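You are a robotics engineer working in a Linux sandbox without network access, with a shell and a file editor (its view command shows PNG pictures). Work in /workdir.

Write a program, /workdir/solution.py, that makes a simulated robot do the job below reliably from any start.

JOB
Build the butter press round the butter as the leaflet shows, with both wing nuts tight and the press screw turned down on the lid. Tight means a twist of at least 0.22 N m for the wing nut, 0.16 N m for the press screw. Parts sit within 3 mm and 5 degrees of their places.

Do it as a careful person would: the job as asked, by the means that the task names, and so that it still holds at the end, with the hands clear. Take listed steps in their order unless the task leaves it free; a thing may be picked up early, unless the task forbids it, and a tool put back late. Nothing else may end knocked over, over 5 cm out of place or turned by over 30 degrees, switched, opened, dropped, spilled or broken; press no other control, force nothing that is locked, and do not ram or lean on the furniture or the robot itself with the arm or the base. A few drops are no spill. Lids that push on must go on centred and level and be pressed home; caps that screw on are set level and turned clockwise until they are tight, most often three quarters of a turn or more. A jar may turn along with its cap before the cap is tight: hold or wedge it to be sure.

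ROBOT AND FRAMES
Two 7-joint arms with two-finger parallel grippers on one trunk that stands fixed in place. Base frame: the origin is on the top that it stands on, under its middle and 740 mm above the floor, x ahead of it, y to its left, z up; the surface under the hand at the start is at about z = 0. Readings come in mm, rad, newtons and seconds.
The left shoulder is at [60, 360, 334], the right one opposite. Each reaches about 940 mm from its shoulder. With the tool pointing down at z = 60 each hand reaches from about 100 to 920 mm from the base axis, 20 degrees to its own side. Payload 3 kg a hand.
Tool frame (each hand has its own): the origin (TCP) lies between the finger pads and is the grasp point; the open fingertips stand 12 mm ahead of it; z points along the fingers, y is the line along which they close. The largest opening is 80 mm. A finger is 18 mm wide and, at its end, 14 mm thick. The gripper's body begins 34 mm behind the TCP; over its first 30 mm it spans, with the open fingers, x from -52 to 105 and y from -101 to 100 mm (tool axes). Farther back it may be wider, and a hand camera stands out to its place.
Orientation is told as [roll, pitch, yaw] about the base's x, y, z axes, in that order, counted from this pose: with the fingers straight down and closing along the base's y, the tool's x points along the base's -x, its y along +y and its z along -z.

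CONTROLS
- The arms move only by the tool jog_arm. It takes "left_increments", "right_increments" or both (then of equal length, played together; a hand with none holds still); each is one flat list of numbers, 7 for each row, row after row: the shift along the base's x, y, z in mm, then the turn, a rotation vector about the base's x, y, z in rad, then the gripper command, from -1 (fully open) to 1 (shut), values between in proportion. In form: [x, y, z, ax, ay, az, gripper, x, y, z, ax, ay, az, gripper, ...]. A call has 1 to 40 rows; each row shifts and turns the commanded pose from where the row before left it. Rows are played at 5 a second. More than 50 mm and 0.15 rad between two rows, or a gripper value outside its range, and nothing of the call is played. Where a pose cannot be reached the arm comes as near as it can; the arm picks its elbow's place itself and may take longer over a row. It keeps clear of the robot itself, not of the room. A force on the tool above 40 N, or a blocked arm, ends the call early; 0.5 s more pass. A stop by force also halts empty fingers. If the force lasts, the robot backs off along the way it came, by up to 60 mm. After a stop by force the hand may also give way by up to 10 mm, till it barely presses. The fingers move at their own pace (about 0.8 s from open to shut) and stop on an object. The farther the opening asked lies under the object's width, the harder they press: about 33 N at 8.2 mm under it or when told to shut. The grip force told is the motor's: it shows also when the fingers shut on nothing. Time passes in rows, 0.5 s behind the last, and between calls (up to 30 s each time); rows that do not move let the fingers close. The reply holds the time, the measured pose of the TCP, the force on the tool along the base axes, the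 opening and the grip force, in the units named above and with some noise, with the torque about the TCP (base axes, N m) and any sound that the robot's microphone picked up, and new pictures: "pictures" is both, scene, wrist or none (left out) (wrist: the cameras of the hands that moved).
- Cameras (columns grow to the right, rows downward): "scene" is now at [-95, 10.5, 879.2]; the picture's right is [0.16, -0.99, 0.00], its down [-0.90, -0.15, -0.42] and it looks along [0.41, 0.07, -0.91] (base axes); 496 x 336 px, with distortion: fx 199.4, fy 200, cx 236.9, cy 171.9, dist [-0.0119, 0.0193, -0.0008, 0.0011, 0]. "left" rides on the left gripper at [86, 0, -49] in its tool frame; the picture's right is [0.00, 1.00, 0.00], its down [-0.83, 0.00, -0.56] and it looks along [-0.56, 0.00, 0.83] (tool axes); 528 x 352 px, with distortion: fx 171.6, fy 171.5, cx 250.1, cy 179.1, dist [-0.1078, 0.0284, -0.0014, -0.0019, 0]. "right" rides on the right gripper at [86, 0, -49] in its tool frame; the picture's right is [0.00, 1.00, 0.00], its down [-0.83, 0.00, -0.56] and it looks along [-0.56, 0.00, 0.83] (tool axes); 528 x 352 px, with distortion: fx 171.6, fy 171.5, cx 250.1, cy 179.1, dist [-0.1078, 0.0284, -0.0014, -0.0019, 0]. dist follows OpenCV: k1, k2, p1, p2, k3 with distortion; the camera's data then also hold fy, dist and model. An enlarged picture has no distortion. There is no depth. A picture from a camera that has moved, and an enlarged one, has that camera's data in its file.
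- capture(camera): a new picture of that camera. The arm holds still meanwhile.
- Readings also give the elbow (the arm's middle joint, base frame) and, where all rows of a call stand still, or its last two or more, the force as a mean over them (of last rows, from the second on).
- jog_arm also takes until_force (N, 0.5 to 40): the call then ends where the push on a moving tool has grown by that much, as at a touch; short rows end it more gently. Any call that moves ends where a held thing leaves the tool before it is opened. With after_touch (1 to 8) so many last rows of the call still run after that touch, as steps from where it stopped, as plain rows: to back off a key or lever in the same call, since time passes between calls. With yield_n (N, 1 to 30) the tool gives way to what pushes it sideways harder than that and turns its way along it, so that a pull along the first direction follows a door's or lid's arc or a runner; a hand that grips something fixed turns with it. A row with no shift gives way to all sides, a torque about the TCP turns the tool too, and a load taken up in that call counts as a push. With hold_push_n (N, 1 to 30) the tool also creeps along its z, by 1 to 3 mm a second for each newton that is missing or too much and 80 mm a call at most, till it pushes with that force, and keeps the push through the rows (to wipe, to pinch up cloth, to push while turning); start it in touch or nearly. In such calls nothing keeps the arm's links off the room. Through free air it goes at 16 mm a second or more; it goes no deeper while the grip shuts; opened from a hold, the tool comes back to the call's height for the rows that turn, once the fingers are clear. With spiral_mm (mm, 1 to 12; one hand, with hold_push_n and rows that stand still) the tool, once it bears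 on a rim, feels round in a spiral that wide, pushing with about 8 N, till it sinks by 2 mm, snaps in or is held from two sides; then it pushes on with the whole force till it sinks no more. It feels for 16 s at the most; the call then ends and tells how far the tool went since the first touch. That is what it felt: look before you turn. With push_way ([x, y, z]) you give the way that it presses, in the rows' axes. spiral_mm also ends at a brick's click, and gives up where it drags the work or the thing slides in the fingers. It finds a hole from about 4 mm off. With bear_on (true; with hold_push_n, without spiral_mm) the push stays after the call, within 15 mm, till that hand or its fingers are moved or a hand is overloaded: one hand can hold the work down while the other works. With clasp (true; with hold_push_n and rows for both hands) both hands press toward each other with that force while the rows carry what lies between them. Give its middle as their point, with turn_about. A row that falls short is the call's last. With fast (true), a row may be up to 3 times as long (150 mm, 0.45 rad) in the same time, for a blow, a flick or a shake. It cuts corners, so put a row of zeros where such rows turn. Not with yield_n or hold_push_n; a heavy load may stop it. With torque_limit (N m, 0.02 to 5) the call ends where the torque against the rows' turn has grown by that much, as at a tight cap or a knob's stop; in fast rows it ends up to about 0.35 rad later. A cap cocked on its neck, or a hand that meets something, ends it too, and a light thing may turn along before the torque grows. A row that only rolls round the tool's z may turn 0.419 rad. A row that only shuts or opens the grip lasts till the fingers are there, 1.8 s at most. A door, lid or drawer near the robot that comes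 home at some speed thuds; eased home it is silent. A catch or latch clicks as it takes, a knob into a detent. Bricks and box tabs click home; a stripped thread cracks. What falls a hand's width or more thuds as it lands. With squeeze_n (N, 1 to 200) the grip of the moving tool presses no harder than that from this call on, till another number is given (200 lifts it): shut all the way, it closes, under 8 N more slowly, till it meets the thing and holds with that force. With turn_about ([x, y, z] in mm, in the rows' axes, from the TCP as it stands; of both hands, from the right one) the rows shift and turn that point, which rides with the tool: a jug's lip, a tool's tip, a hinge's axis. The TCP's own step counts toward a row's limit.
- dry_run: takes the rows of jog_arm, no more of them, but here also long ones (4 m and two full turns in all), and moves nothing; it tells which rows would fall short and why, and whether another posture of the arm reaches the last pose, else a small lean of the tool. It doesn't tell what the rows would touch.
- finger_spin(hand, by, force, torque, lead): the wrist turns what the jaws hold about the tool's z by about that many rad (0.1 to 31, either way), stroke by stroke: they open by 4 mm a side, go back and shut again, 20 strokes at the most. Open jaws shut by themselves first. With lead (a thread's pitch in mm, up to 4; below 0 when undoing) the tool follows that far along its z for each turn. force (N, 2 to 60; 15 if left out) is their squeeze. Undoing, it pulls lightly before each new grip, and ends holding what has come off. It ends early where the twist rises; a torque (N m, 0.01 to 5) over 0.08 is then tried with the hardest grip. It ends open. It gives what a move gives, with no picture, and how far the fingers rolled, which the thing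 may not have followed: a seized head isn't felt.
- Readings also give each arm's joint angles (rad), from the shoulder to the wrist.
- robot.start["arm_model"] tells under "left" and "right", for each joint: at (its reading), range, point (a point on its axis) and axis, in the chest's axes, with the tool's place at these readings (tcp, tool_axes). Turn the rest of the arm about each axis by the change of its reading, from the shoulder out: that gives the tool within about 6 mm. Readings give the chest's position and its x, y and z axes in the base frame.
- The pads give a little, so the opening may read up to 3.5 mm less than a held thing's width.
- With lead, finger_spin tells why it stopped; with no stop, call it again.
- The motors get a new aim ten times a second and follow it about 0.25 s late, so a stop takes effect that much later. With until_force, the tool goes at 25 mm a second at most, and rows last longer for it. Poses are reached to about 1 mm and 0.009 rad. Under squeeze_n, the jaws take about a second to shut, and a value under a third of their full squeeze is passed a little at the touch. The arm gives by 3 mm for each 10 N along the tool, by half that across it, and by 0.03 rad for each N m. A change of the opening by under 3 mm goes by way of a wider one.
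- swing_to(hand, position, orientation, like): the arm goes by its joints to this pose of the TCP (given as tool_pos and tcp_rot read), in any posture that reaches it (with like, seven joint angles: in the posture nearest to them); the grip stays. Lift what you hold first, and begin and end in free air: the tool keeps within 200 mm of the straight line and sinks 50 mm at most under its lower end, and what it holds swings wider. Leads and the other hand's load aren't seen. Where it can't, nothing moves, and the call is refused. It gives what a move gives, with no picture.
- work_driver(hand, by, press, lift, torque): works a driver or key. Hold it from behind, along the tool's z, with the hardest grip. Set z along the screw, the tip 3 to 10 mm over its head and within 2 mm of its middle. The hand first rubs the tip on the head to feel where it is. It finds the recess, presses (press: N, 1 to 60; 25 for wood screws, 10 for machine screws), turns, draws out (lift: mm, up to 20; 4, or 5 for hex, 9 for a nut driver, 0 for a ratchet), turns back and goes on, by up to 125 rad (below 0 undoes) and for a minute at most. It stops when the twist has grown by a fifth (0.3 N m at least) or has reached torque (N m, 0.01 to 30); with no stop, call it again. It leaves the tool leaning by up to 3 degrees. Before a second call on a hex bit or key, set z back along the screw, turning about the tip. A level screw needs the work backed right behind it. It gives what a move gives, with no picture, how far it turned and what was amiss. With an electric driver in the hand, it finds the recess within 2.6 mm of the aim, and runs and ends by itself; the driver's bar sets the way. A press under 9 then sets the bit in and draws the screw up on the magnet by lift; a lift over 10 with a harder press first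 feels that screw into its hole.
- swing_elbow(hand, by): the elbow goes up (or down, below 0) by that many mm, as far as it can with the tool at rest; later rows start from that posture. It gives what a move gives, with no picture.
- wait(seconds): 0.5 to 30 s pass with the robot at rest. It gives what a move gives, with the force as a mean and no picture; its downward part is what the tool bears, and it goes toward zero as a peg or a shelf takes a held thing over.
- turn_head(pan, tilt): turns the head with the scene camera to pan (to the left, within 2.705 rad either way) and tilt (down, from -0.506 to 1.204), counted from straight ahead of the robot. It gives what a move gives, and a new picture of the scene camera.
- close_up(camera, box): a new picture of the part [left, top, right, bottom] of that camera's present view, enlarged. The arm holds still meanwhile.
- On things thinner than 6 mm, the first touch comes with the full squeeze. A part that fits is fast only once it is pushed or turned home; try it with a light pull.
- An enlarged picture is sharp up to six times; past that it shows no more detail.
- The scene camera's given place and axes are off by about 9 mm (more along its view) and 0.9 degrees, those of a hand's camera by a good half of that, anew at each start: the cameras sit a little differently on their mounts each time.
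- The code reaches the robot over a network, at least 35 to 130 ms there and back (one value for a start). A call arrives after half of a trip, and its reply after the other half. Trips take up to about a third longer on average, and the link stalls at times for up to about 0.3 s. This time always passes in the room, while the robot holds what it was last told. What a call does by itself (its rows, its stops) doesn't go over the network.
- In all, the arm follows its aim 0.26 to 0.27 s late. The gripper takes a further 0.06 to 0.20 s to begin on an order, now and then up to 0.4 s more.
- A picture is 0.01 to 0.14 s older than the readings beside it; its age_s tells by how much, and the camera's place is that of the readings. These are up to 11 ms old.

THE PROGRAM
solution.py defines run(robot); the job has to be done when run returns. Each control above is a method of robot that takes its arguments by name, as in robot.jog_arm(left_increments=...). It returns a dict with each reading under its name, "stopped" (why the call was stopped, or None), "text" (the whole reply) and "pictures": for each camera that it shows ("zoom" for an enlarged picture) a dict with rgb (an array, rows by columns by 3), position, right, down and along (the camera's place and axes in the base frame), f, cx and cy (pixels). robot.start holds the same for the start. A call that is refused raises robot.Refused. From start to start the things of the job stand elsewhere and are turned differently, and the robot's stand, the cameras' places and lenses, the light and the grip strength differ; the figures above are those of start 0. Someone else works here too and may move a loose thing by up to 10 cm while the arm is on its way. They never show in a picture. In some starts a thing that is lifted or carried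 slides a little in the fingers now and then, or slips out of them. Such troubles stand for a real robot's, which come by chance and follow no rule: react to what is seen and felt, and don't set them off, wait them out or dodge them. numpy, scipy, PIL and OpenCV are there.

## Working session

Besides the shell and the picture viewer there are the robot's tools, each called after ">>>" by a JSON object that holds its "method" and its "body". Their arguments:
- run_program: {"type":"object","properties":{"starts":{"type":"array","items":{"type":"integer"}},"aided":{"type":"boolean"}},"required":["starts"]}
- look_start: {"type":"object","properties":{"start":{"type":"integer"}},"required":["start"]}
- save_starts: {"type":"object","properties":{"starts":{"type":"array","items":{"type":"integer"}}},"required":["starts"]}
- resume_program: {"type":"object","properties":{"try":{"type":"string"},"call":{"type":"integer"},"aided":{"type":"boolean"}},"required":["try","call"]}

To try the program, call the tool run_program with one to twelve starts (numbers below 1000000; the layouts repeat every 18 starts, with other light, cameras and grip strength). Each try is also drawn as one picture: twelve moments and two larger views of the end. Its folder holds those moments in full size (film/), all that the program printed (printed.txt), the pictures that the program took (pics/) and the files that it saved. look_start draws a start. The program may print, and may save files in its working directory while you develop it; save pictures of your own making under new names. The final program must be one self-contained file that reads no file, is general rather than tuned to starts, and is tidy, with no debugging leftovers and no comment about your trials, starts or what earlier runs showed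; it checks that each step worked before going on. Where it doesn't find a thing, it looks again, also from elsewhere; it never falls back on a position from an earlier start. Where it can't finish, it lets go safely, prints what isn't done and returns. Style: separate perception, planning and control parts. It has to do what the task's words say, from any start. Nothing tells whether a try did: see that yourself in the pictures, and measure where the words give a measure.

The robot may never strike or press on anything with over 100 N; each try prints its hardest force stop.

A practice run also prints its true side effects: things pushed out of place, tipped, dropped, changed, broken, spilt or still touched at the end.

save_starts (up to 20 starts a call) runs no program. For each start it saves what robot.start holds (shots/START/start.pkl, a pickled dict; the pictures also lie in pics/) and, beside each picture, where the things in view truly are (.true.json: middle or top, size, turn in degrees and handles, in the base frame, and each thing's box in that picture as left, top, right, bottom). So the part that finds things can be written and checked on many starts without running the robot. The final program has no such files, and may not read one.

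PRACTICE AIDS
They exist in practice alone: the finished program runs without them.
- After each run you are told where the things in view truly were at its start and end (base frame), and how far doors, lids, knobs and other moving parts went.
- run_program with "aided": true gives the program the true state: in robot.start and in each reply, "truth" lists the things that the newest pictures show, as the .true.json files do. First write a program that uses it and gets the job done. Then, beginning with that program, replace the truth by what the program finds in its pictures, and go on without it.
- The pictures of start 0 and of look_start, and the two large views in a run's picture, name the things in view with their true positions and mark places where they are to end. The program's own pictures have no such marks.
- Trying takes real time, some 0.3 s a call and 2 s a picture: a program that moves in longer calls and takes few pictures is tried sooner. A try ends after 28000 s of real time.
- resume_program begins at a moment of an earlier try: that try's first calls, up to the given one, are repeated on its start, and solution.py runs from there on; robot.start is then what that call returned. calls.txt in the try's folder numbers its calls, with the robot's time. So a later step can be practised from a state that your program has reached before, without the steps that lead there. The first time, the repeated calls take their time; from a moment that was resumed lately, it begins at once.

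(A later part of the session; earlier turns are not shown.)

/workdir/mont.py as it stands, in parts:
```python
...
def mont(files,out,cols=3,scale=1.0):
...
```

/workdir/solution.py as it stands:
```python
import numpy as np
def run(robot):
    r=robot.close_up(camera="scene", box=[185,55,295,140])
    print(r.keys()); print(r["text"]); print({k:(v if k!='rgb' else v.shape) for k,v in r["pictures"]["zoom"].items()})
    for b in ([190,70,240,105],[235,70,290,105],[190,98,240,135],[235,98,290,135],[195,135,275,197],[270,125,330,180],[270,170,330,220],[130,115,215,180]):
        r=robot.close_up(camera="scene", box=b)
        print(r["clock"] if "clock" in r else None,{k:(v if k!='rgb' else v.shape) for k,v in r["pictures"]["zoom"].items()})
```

View /workdir/tmp/a.png

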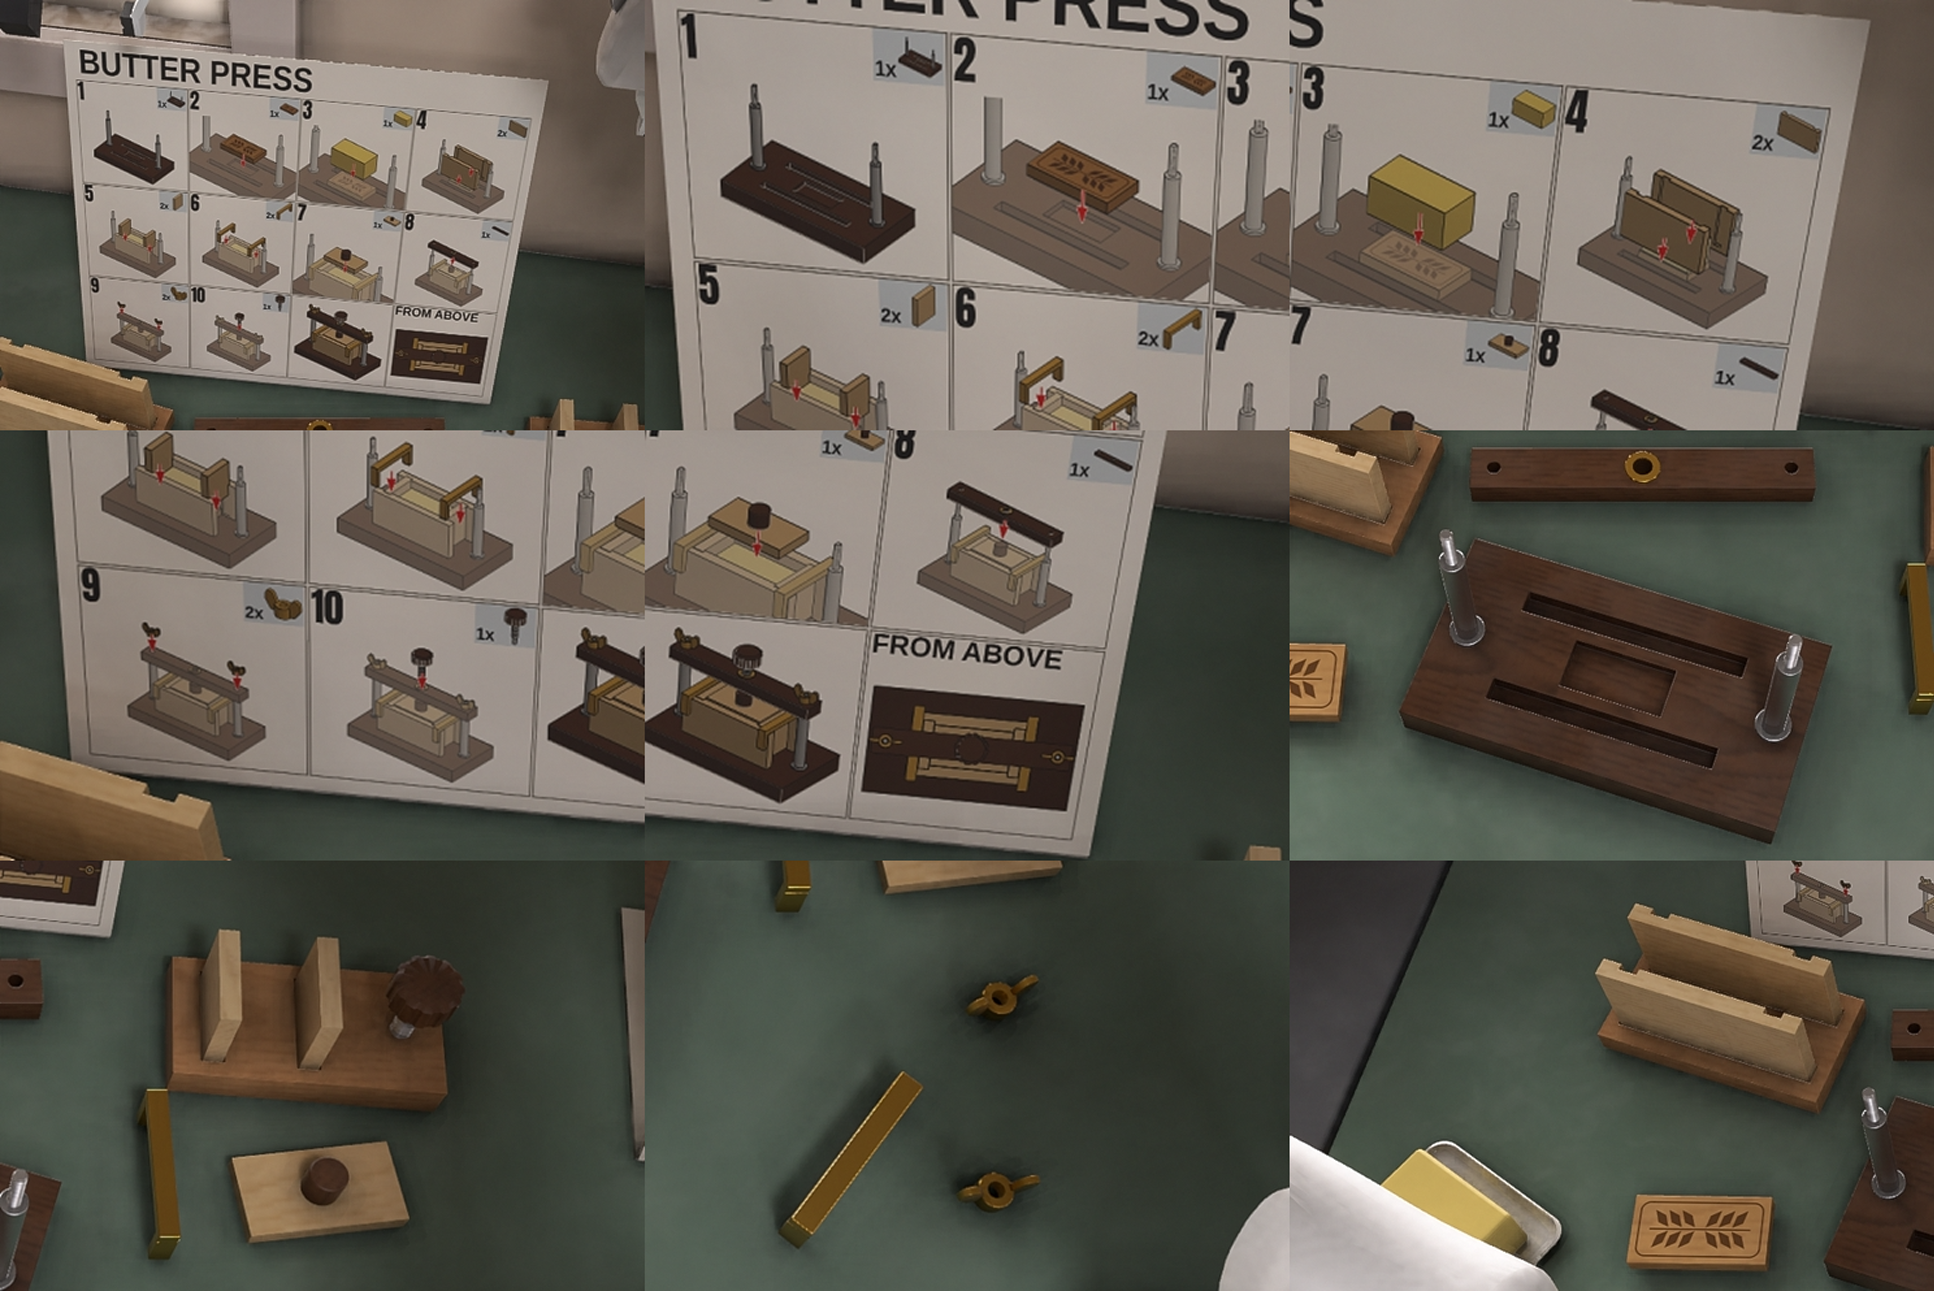

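View /workdir/runs/002_start0/film.png

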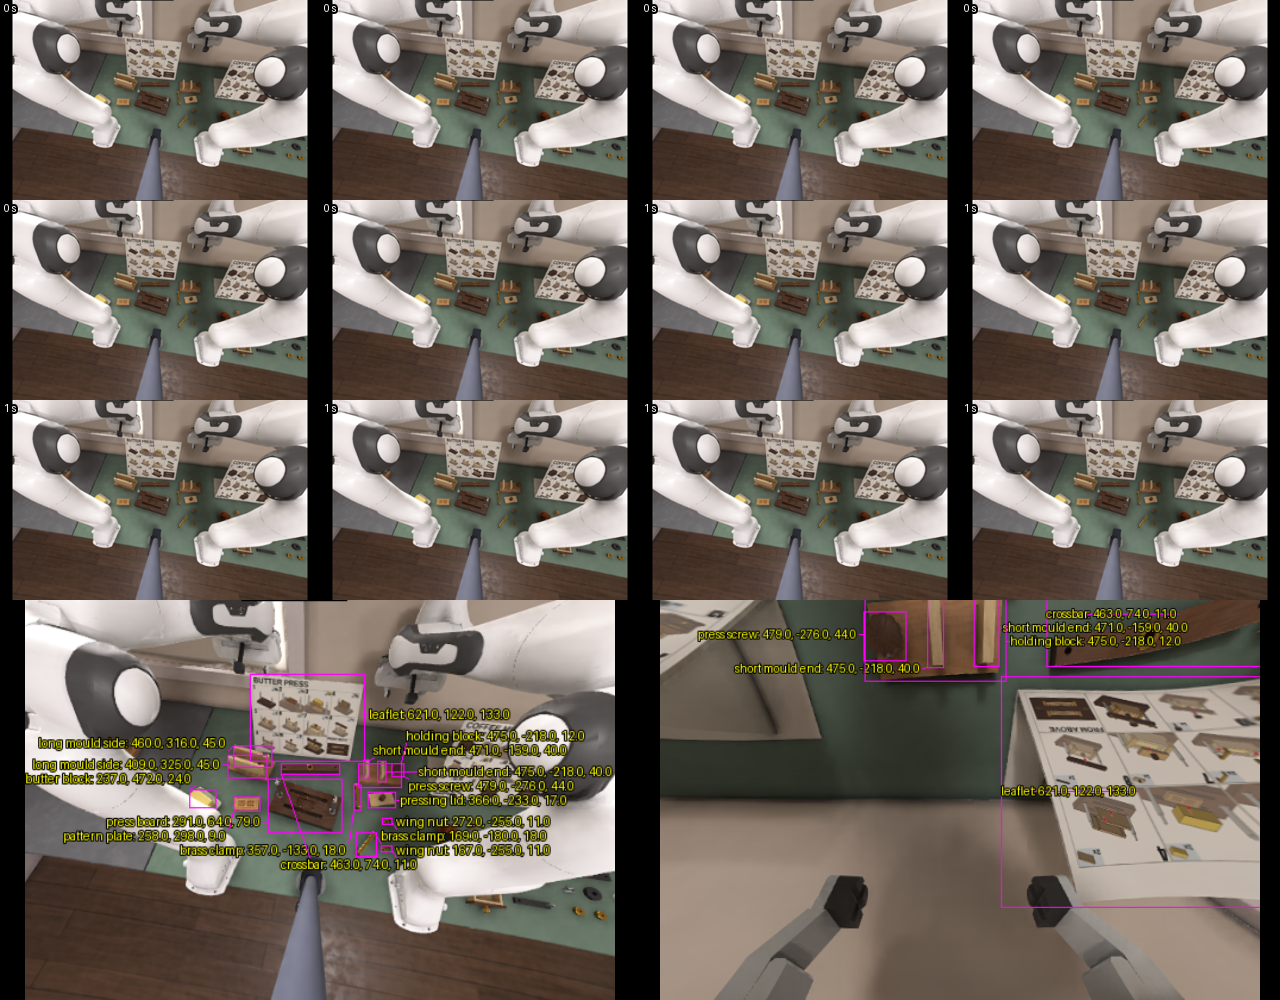

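```bash
cd /workdir; cat > xlib.py <<'E'
import numpy as np, pickle, cv2
from scipy.spatial.transform import Rotation as Rot
R0=np.diag([-1.,1,-1])
def rpy2R(r): return Rot.from_euler('xyz',r).as_matrix()@R0
def R2rpy(R): return Rot.from_matrix(R@R0).as_euler('xyz')
def rv(v): return Rot.from_rotvec(v).as_matrix()
def Rz(a): return rv([0,0,a])
def Ry(a): return rv([0,a,0])
def Rx(a): return rv([a,0,0])
CAMP=np.array([86,0,-49.]); CAMZ=np.array([-.562,0,.827])
class X:
    def __init__(s,robot):
        s.r=robot; s.last=dict(robot.start); s.g={'left':-1,'right':-1}; s.shots=[]
    def upd(s,r):
        s.last.update(r); return r
    def pose(s,h): return np.array(s.last[h+'_tool_pos']),rpy2R(s.last[h+'_tcp_rot'])
    def rows(s,h,p,R,step=40,astep=.14):
        p0,Rr=s.pose(h); d=np.array(p,float)-p0; w=Rot.from_matrix(R@Rr.T).as_rotvec()
        n=int(max(1,np.ceil(np.linalg.norm(d)/step),np.ceil(np.linalg.norm(w)/astep)))
        return [[*(d/n),*(w/n),s.g[h]]]*n
    def jog(s,h,rows,**k):
        r=None
        for i in range(0,len(rows),40):
            r=s.upd(s.r.jog_arm(**{h+'_increments':[float(x) for row in rows[i:i+40] for x in row]},**k))
            if r['stopped']: print('STOP',r['stopped']); break
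        return r
    def go(s,h,p,R,step=40,verbose=True,**k):
        r=s.jog(h,s.rows(h,p,R,step),**k)
        p1,R1=s.pose(h)
        if verbose: print(h,'go',np.round(p,1),'err',np.round(p1-p,2),np.round(Rot.from_matrix(R1@R.T).as_rotvec(),4),'q',s.last[h+'_joint angles'],'F',s.last[h+'_force'],'t',s.last['clock'])
        return r
    def view(s,h,target,dist,yaw,pitch=0,roll=0):
        R=Rz(yaw)@Ry(pitch)@Rx(roll)@R0
        c=np.array(target)-dist*(R@CAMZ)
        return s.go(h,c-R@CAMP,R)
    def shot(s,h,box=None,tag=''):
        r=s.r.capture(camera=h) if box is None else s.r.close_up(camera=h,box=[int(b) for b in box])
        pic=list(r['pictures'].values())[0]
        s.shots.append(dict(pic=pic,hand=h,tag=tag,box=box,truth=r.get('truth'),pose=s.pose(h) if h!='scene' else None))
        return r
    def zoom(s,h,z,tag='',c=(250,179)):
        w,hh=264/z,176/z
        return s.shot(h,[c[0]-w,c[1]-hh,c[0]+w,c[1]+hh],tag)
    def save(s,f='shots.pkl'): pickle.dump(s.shots,open(f,'wb'))
E
cat > e1.py <<'E'
def run(robot):
    x=X(robot); T=robot.start['truth']; print(T)
    T=T['things'] if isinstance(T,dict) else T
    def th(n): return [t for t in T if t['name']==n]
    B=np.array(th('press board')[0]['centre']); B[2]=24
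    h='right'
    p,R=x.pose(h); r=x.go(h,[450,-200,330],R0); print(r['text'])
    r=x.go(h,[450,-200,330],R0)
    for yaw,pitch,d in ((0,0.35,330),(0.8,0.2,330),(1.5,0.3,330),(-0.8,0.3,330),(0.2,0.596,310)):
        x.view(h,B,d,yaw,pitch); r=x.shot(h,tag='board'); x.zoom(h,2,'board'); x.zoom(h,4,'board')
    print(r['text'])
    x.go(h,[330,-200,330],R0)
    for n,d,z in (('wing nut',170,6),('brass clamp',190,3),('pressing lid',190,3),('short mould end',220,2.5),('press screw',200,4)):
        c=np.array(th(n)[0]['centre'])
        for yaw,pitch in ((0,0.1),(1.2,0.1),(0.3,.596)):
            x.view(h,c,d,yaw,pitch); x.zoom(h,z,n)
    x.go(h,[330,-300,330],R0)
    h='left'
    x.go(h,[400,300,330],R0)
    for n,d,z in (('pattern plate',190,3),('butter block',200,2.5),('long mould side',230,2)):
        c=np.array(th(n)[0]['centre'])
        for yaw,pitch in ((0,0.1),(-1.2,0.1),(-0.3,.596)):
            x.view(h,c,d,yaw,pitch); x.zoom(h,z,n)
    x.go(h,[400,300,330],R0)
    c=np.array(th('crossbar')[0]['centre'])
    x.view(h,c,280,0,.3); x.zoom(h,2,'crossbar'); x.zoom(h,6,'crossbar')
    x.save()
E
cat xlib.py e1.py > solution.py
```

```text
(no output)
```

>>> {"method": "run_program", "body": {"starts": [0], "aided": true}}

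```text
start 0: the program ran to its end; ended at 76 s after 77 calls; force stops 0; side effects: none; picture: runs/003_start0/film.png
truly, at the start (base frame, mm): press board middle [291.0, 64.0, 79.0], turned -100.0 degrees; pattern plate middle [258.0, 298.0, 9.0], turned -82.0 degrees; butter block middle [237.0, 472.0, 24.0], turned -117.0 degrees; long mould side middle [409.0, 325.0, 45.0], turned -100.0 degrees; short mould end middle [471.0, -159.0, 40.0], turned -86.0 degrees; brass clamp middle [357.0, -133.0, 18.0], turned -82.0 degrees; long mould side middle [460.0, 316.0, 45.0], turned -100.0 degrees; short mould end middle [475.0, -218.0, 40.0], turned -86.0 degrees; brass clamp middle [169.0, -180.0, 18.0], turned -121.0 degrees; pressing lid middle [366.0, -233.0, 17.0], turned -74.0 degrees; crossbar middle [463.0, 74.0, 11.0], turned -81.0 degrees; wing nut middle [272.0, -255.0, 11.0], turned -57.0 degrees; wing nut middle [167.0, -255.0, 11.0], turned -70.0 degrees; press screw middle [479.0, -276.0, 44.0], turned -86.0 degrees; leaflet middle [621.0, 122.0, 133.0], turned -87.0 degrees; holding block middle [475.0, -218.0, 12.0], turned -86.0 degrees
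truly, at the end (base frame, mm): press board middle [291.0, 64.0, 79.0], turned -100.0 degrees; pattern plate middle [258.0, 298.0, 9.0], turned -82.0 degrees; long mould side middle [409.0, 325.0, 45.0], turned -100.0 degrees; short mould end middle [471.0, -159.0, 40.0], turned -86.0 degrees; brass clamp middle [357.0, -133.0, 18.0], turned -82.0 degrees; long mould side middle [460.0, 316.0, 45.0], turned -100.0 degrees; short mould end middle [475.0, -218.0, 40.0], turned -86.0 degrees; brass clamp middle [169.0, -180.0, 18.0], turned -121.0 degrees; pressing lid middle [366.0, -233.0, 17.0], turned -74.0 degrees; crossbar middle [463.0, 74.0, 11.0], turned -81.0 degrees; wing nut middle [272.0, -255.0, 11.0], turned -57.0 degrees; wing nut middle [167.0, -255.0, 11.0], turned -70.0 degrees; press screw middle [479.0, -276.0, 44.0], turned -86.0 degrees; leaflet middle [621.0, 122.0, 133.0], turned -87.0 degrees; grooved block middle [435.0, 320.0, 9.0], turned -100.0 degrees; holding block middle [475.0, -218.0, 12.0], turned -86.0 degrees
go [ 464.4 -276.   162.5] err [0.55 0.3  0.65] [ 0.005  -0.009   0.0015] q [-1.312, -1.127, 1.517, 2.51, 1.206, 1.325, -0.63] F [0.1, 0.0, 0.5] t 45.8
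right go [ 473.7 -289.7  162.5] err [ 0.71 -1.05 -0.85] [0.0011 0.0028 0.0017] q [-1.304, -0.998, 1.553, 2.527, 1.093, 1.105, -1.763] F [0.0, -0.3, 0.6] t 48.2
right go [ 520.5 -263.1  155.2] err [-0.15  0.25  0.25] [-0.0083  0.0017 -0.0049] q [-1.751, -1.187, 1.724, 1.944, 0.841, 1.735, -0.749] F [0.1, 0.1, -0.3] t 50.5
right go [ 330 -300  330] err [-1.6 -1.4 -0.4] [ 0.007 -0.005  0.003] q [-0.763, -1.309, 0.764, 2.78, 0.74, 1.574, -0.518] F [-0.1, 1.1, -0.1] t 53.0
left go [400 300 330] err [-0.5  0.6 -0.5] [ 0.    -0.005  0.   ] q [0.105, -0.648, 0.065, 2.686, 0.044, 1.098, 0.136] F [0.1, -0.3, 0.1] t 54.6
left go [248.1 298.  118.7] err [43.58  0.1  60.84] [ 0.002  -0.027   0.0028] q [-0.693, -1.471, 1.258, 3.033, 1.21, 1.564, -0.583] F [0.3, -0.1, -0.4] t 57.4
left go [254.4 307.2 118.7] err [37.38 -9.01 59.94] [-0.0145 -0.0248  1.1948] q [-0.698, -1.484, 1.269, 3.032, 1.22, 1.578, -0.597] F [0.3, 0.8, -0.2] t 58.3
left go [299.6 285.1 110.2] err [-0.06  0.66  2.85] [-0.0048 -0.01    0.0041] q [-1.114, -0.923, 1.616, 2.719, 0.857, 1.386, -0.712] F [0.2, -0.8, -0.1] t 60.4
left go [222.4 472.  142.5] err [ 38.95 -96.9  -15.45] [ 0.033   0.2384 -0.1478] q [-0.969, -1.037, 1.372, 3.033, 1.002, 1.253, -0.869] F [-0.8, -0.5, -0.2] t 61.9
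left go [231.7 485.7 142.5] err [  29.01 -109.75  -15.55] [0.1712 0.1849 1.0438] q [-0.976, -1.059, 1.384, 3.032, 1.018, 1.271, -0.883] F [0.1, -0.7, -0.1] t 62.8
left go [278.5 459.1 135.2] err [0.05 0.25 0.55] [-0.0082  0.0015 -0.0014] q [-1.468, -0.99, 1.532, 2.84, 0.712, 1.216, -1.136] F [0.3, -0.9, -0.3] t 64.0
left go [380.1 325.  189.8] err [-0.55 -0.6   0.48] [0.007  0.001  0.0043] q [-1.072, -1.112, 1.285, 2.78, 1.068, 1.314, -0.679] F [-0.6, -0.3, 0.5] t 65.7
left go [398.5 352.  189.8] err [ 1.09  0.72 -1.52] [-0.0029  0.0021 -0.0077] q [-1.058, -0.894, 1.264, 2.793, 0.929, 1.014, -1.82] F [-0.1, -0.2, 0.4] t 68.1
left go [450.5 312.2 186.1] err [ 0.18 -0.16  0.15] [0.0062 0.0033 0.0046] q [-1.578, -1.04, 1.613, 2.238, 0.705, 1.625, -0.813] F [-0.3, 0.4, -0.5] t 70.4
left go [400 300 330] err [-1.1  0.3 -0.9] [-0.005 -0.005  0.002] q [-1.065, -1.267, 0.956, 2.601, 0.902, 1.595, -0.628] F [1.7, -0.5, 0.2] t 72.1
left go [448.8  74.  206.5] err [1.12 0.6  1.11] [ 0.0029  0.002  -0.0029] q [-0.215, 0.162, 0.806, 2.236, 0.056, 1.047, 0.564] F [0.0, 0.5, -0.4] t 76.0
```

```bash
cd /workdir; ls runs/003_start0; cut -c1-260 runs/003_start0/printed.txt | head -70; python3 - <<'E'
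import pickle,mont
S=pickle.load(open('runs/003_start0/shots.pkl','rb'))
print(len(S))
mont.mont([s['pic']['rgb'][...,::-1] for s in S[:15] if s['box'] is None or s['box'][2]-s['box'][0]>200],'tmp/a.png',4,1)
mont.mont([s['pic']['rgb'][...,::-1] for s in S[15:30]],'tmp/b.png',3,1)
mont.mont([s['pic']['rgb'][...,::-1] for s in S[30:]],'tmp/c.png',3,1)
E
```

```text
calls.txt
film
film.png
pics
printed.txt
shots.pkl
solution.py
[{'name': 'press board', 'centre': [291.0, 64.0, 79.0], 'size': [260.0, 140.0, 158.0], 'yaw': -100.0, 'tilt': 0, 'foot_top_z': [0.0, 158.0]}, {'name': 'pattern plate', 'centre': [258.0, 298.0, 9.0], 'size': [98.0, 53.0, 18.0], 'yaw': -82.0, 'tilt': 0, 'foot_to
right go [ 450 -200  330] err [-0.8 -0.6 -0.3] [ 0.    -0.004  0.   ] q [0.244, -0.386, 0.136, 2.48, 0.058, 1.042, 0.342] F [-0.3, -1.0, 0.6] t 1.4
clock: 1.4
left_tool_pos: [598.4, 291.7, 346.3]
left_tcp_rot: [0.0, 0.0, 0.0]
left_force: [0.9, 0.3, 0.2]
left_ft_torque: [0.03, -0.01, -0.02]
left_grip_width: 80.1
left_gripper_force: 0.1
left_joint angles: [0.073, -0.024, 0.052, 2.061, 0.002, 1.105, 0.126]
left_elbow: [136.3, 352.7, 650.1]
right_tool_pos: [449.2, -200.6, 329.7]
right_tcp_rot: [0.0, -0.004, 0.0]
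right_force: [-0.3, -1.0, 0.6]
right_ft_torque: [-0.03, 0.02, 0.02]
right_grip_width: 80.0
right_gripper_force: 0.0
right_joint angles: [0.244, -0.386, 0.136, 2.48, 0.058, 1.042, 0.342]
right_elbow: [15.8, -359.7, 658.2]
right joints allow a turn about the tool's z of: [2.443, -4.887]
chest position: [-0.0, -0.1, 333.9]
chest axes: [[1.0, -0.0001, 0.0], [0.0001, 1.0, 0.0], [0.0, 0.0, 1.0]]
head pan, tilt: [0.161, 1.138]
right go [ 450 -200  330] err [ 0.3  0.7 -0.4] [0. 0. 0.] q [0.244, -0.379, 0.138, 2.473, 0.059, 1.045, 0.344] F [0.1, 0.7, 0.9] t 2.2
right go [274.3  64.  268.4] err [-0.95  0.3   0.56] [-0.0038  0.003  -0.0006] q [0.522, -0.037, 0.48, 2.258, 0.342, 1.14, 0.82] F [0.5, 0.3, 0.0] t 4.7
right go [254.1  26.  263.2] err [ 1.42 -0.18  0.79] [ 0.0041  0.0028 -0.002 ] q [0.574, -0.173, 0.496, 2.396, 0.154, 1.094, 0.173] F [-0.2, 0.2, 0.2] t 6.8
right go [289.   35.2 267.3] err [-0.66  0.08 -0.5 ] [ 0.0009 -0.002   0.0066] q [0.59, -0.045, 0.499, 2.253, -0.108, 1.203, -0.368] F [-0.4, -0.4, 0.3] t 8.8
right go [270.9  84.7 267.3] err [ 1.1   0.11 -1.1 ] [ 0.0049  0.0021 -0.0066] q [0.541, -0.124, 0.508, 2.402, 0.492, 0.82, 1.52] F [-0.4, -0.1, -0.3] t 13.1
right go [333.5  72.6 245.1] err [-0.13 -0.42  0.56] [0.0069 0.0035 0.0079] q [0.469, 0.284, 0.435, 1.943, 0.265, 1.412, 0.6] F [0.4, -0.1, 0.2] t 15.4
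taken
right go [ 330 -200  330] err [-0.2  0.9 -0.1] [ 0.002 -0.    -0.009] q [0.3, -0.777, 0.218, 2.752, 0.168, 1.159, 0.398] F [0.2, 0.0, -0.6] t 17.9
right go [ 271.7 -255.   103.1] err [3.55 2.8  7.72] [-0.007  -0.002   0.0037] q [-0.548, -1.571, 1.618, 3.032, 1.571, 1.649, -0.445] F [-0.4, -0.9, 1.2] t 20.6
right go [ 271.9 -255.3  103.1] err [2.83 1.82 1.82] [-0.0026  0.0015 -0.265 ] q [-0.492, -1.482, 1.648, 3.032, 1.538, 1.501, -1.309] F [0.1, -0.3, 0.5] t 22.9
right go [ 313.6 -242.1   92.2] err [-34.87 -10.46  11.75] [ 0.2615 -0.3666  0.5652] q [-0.562, -1.449, 1.635, 2.986, 1.475, 1.497, -1.269] F [-0.1, 0.4, -0.6] t 23.8
right go [ 347.1 -133.   127.7] err [ 0.48 -0.4   0.04] [-0.    -0.006 -0.007] q [-0.761, -1.105, 1.562, 2.667, 1.314, 1.255, -0.225] F [0.7, -0.3, 0.5] t 26.4
right go [ 353.4 -142.2  127.7] err [-0.72  0.91  0.44] [0.0033 0.003  0.0036] q [-0.738, -1.021, 1.583, 2.674, 1.203, 1.103, -1.358] F [-0.7, 0.4, -0.3] t 28.9
right go [ 398.6 -120.1  119.2] err [-0.26 -0.66  0.05] [-0.0089  0.0035  0.0031] q [-1.342, -0.99, 1.817, 2.173, 0.895, 1.611, -0.433] F [0.9, 0.6, -0.5] t 31.1
right go [ 356.1 -233.   126.7] err [ 0.48 -0.2  -0.86] [ 0.0119 -0.007  -0.0052] q [-0.878, -1.011, 1.508, 2.801, 1.271, 1.154, -0.468] F [0.4, -0.4, 1.1] t 32.8
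right go [ 362.4 -242.2  126.7] err [-1.22 -0.39  0.94] [-0.0064 -0.0082  0.005 ] q [-0.822, -0.915, 1.513, 2.826, 1.161, 0.955, -1.571] F [-0.6, -0.3, 1.1] t 35.3
right go [ 407.6 -220.1  118.2] err [ 0.64  0.44 -0.25] [ 0.0029  0.0019 -0.0042] q [-1.415, -1.03, 1.758, 2.302, 0.866, 1.557, -0.642] F [0.5, 0.2, -0.2] t 37.5
right go [ 446.8 -159.   176. ] err [ 0.08  0.1  -0.23] [ 0.    -0.001  0.005] q [-1.101, -1.089, 1.513, 2.435, 1.169, 1.34, -0.344] F [0.5, -0.6, -0.5] t 39.3
right go [ 462.2 -181.5  176. ] err [-0.44 -0.36 -0.23] [0.0026 0.0011 0.0028] q [-1.107, -0.951, 1.548, 2.456, 1.023, 1.126, -1.48] F [0.1, 0.3, -0.3] t 41.8
right go [ 512.5 -146.2  171.1] err [-0.63  0.05 -0.75] [-0.0107  0.004  -0.0008] q [-1.658, -1.098, 1.78, 1.817, 0.843, 1.801, -0.506] F [0.5, -0.4, -1.4] t 44.1
right go [ 464.4 -276.   162.5] err [0.55 0.3  0.65] [ 0.005  -0.009   0.0015] q [-1.312, -1.127, 1.517, 2.51, 1.206, 1.325, -0.63] F [0.1, 0.0, 0.5] t 45.8
right go [ 473.7 -289.7  162.5] err [ 0.71 -1.05 -0.85] [0.0011 0.0028 0.0017] q [-1.304, -0.998, 1.553, 2.527, 1.093, 1.105, -1.763] F [0.0, -0.3, 0.6] t 48.2
right go [ 520.5 -263.1  155.2] err [-0.15  0.25  0.25] [-0.0083  0.0017 -0.0049] q [-1.751, -1.187, 1.724, 1.944, 0.841, 1.735, -0.749] F [0.1, 0.1, -0.3] t 50.5
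right go [ 330 -300  330] err [-1.6 -1.4 -0.4] [ 0.007 -0.005  0.003] q [-0.763, -1.309, 0.764, 2.78, 0.74, 1.574, -0.518] F [-0.1, 1.1, -0.1] t 53.0
left go [400 300 330] err [-0.5  0.6 -0.5] [ 0.    -0.005  0.   ] q [0.105, -0.648, 0.065, 2.686, 0.044, 1.098, 0.136] F [0.1, -0.3, 0.1] t 54.6
left go [248.1 298.  118.7] err [43.58  0.1  60.84] [ 0.002  -0.027   0.0028] q [-0.693, -1.471, 1.258, 3.033, 1.21, 1.564, -0.583] F [0.3, -0.1, -0.4] t 57.4
left go [254.4 307.2 118.7] err [37.38 -9.01 59.94] [-0.0145 -0.0248  1.1948] q [-0.698, -1.484, 1.269, 3.032, 1.22, 1.578, -0.597] F [0.3, 0.8, -0.2] t 58.3
left go [299.6 285.1 110.2] err [-0.06  0.66  2.85] [-0.0048 -0.01    0.0041] q [-1.114, -0.923, 1.616, 2.719, 0.857, 1.386, -0.712] F [0.2, -0.8, -0.1] t 60.4
left go [222.4 472.  142.5] err [ 38.95 -96.9  -15.45] [ 0.033   0.2384 -0.1478] q [-0.969, -1.037, 1.372, 3.033, 1.002, 1.253, -0.869] F [-0.8, -0.5, -0.2] t 61.9
left go [231.7 485.7 142.5] err [  29.01 -109.75  -15.55] [0.1712 0.1849 1.0438] q [-0.976, -1.059, 1.384, 3.032, 1.018, 1.271, -0.883] F [0.1, -0.7, -0.1] t 62.8
left go [278.5 459.1 135.2] err [0.05 0.25 0.55] [-0.0082  0.0015 -0.0014] q [-1.468, -0.99, 1.532, 2.84, 0.712, 1.216, -1.136] F [0.3, -0.9, -0.3] t 64.0
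left go [380.1 325.  189.8] err [-0.55 -0.6   0.48] [0.007  0.001  0.0043] q [-1.072, -1.112, 1.285, 2.78, 1.068, 1.314, -0.679] F [-0.6, -0.3, 0.5] t 65.7
left go [398.5 352.  189.8] err [ 1.09  0.72 -1.52] [-0.0029  0.0021 -0.0077] q [-1.058, -0.894, 1.264, 2.793, 0.929, 1.014, -1.82] F [-0.1, -0.2, 0.4] t 68.1
left go [450.5 312.2 186.1] err [ 0.18 -0.16  0.15] [0.0062 0.0033 0.0046] q [-1.578, -1.04, 1.613, 2.238, 0.705, 1.625, -0.813] F [-0.3, 0.4, -0.5] t 70.4
left go [400 300 330] err [-1.1  0.3 -0.9] [-0.005 -0.005  0.002] q [-1.065, -1.267, 0.956, 2.601, 0.902, 1.595, -0.628] F [1.7, -0.5, 0.2] t 72.1
left go [448.8  74.  206.5] err [1.12 0.6  1.11] [ 0.0029  0.002  -0.0029] q [-0.215, 0.162, 0.806, 2.236, 0.056, 1.047, 0.564] F [0.0, 0.5, -0.4] t 76.0
41
```

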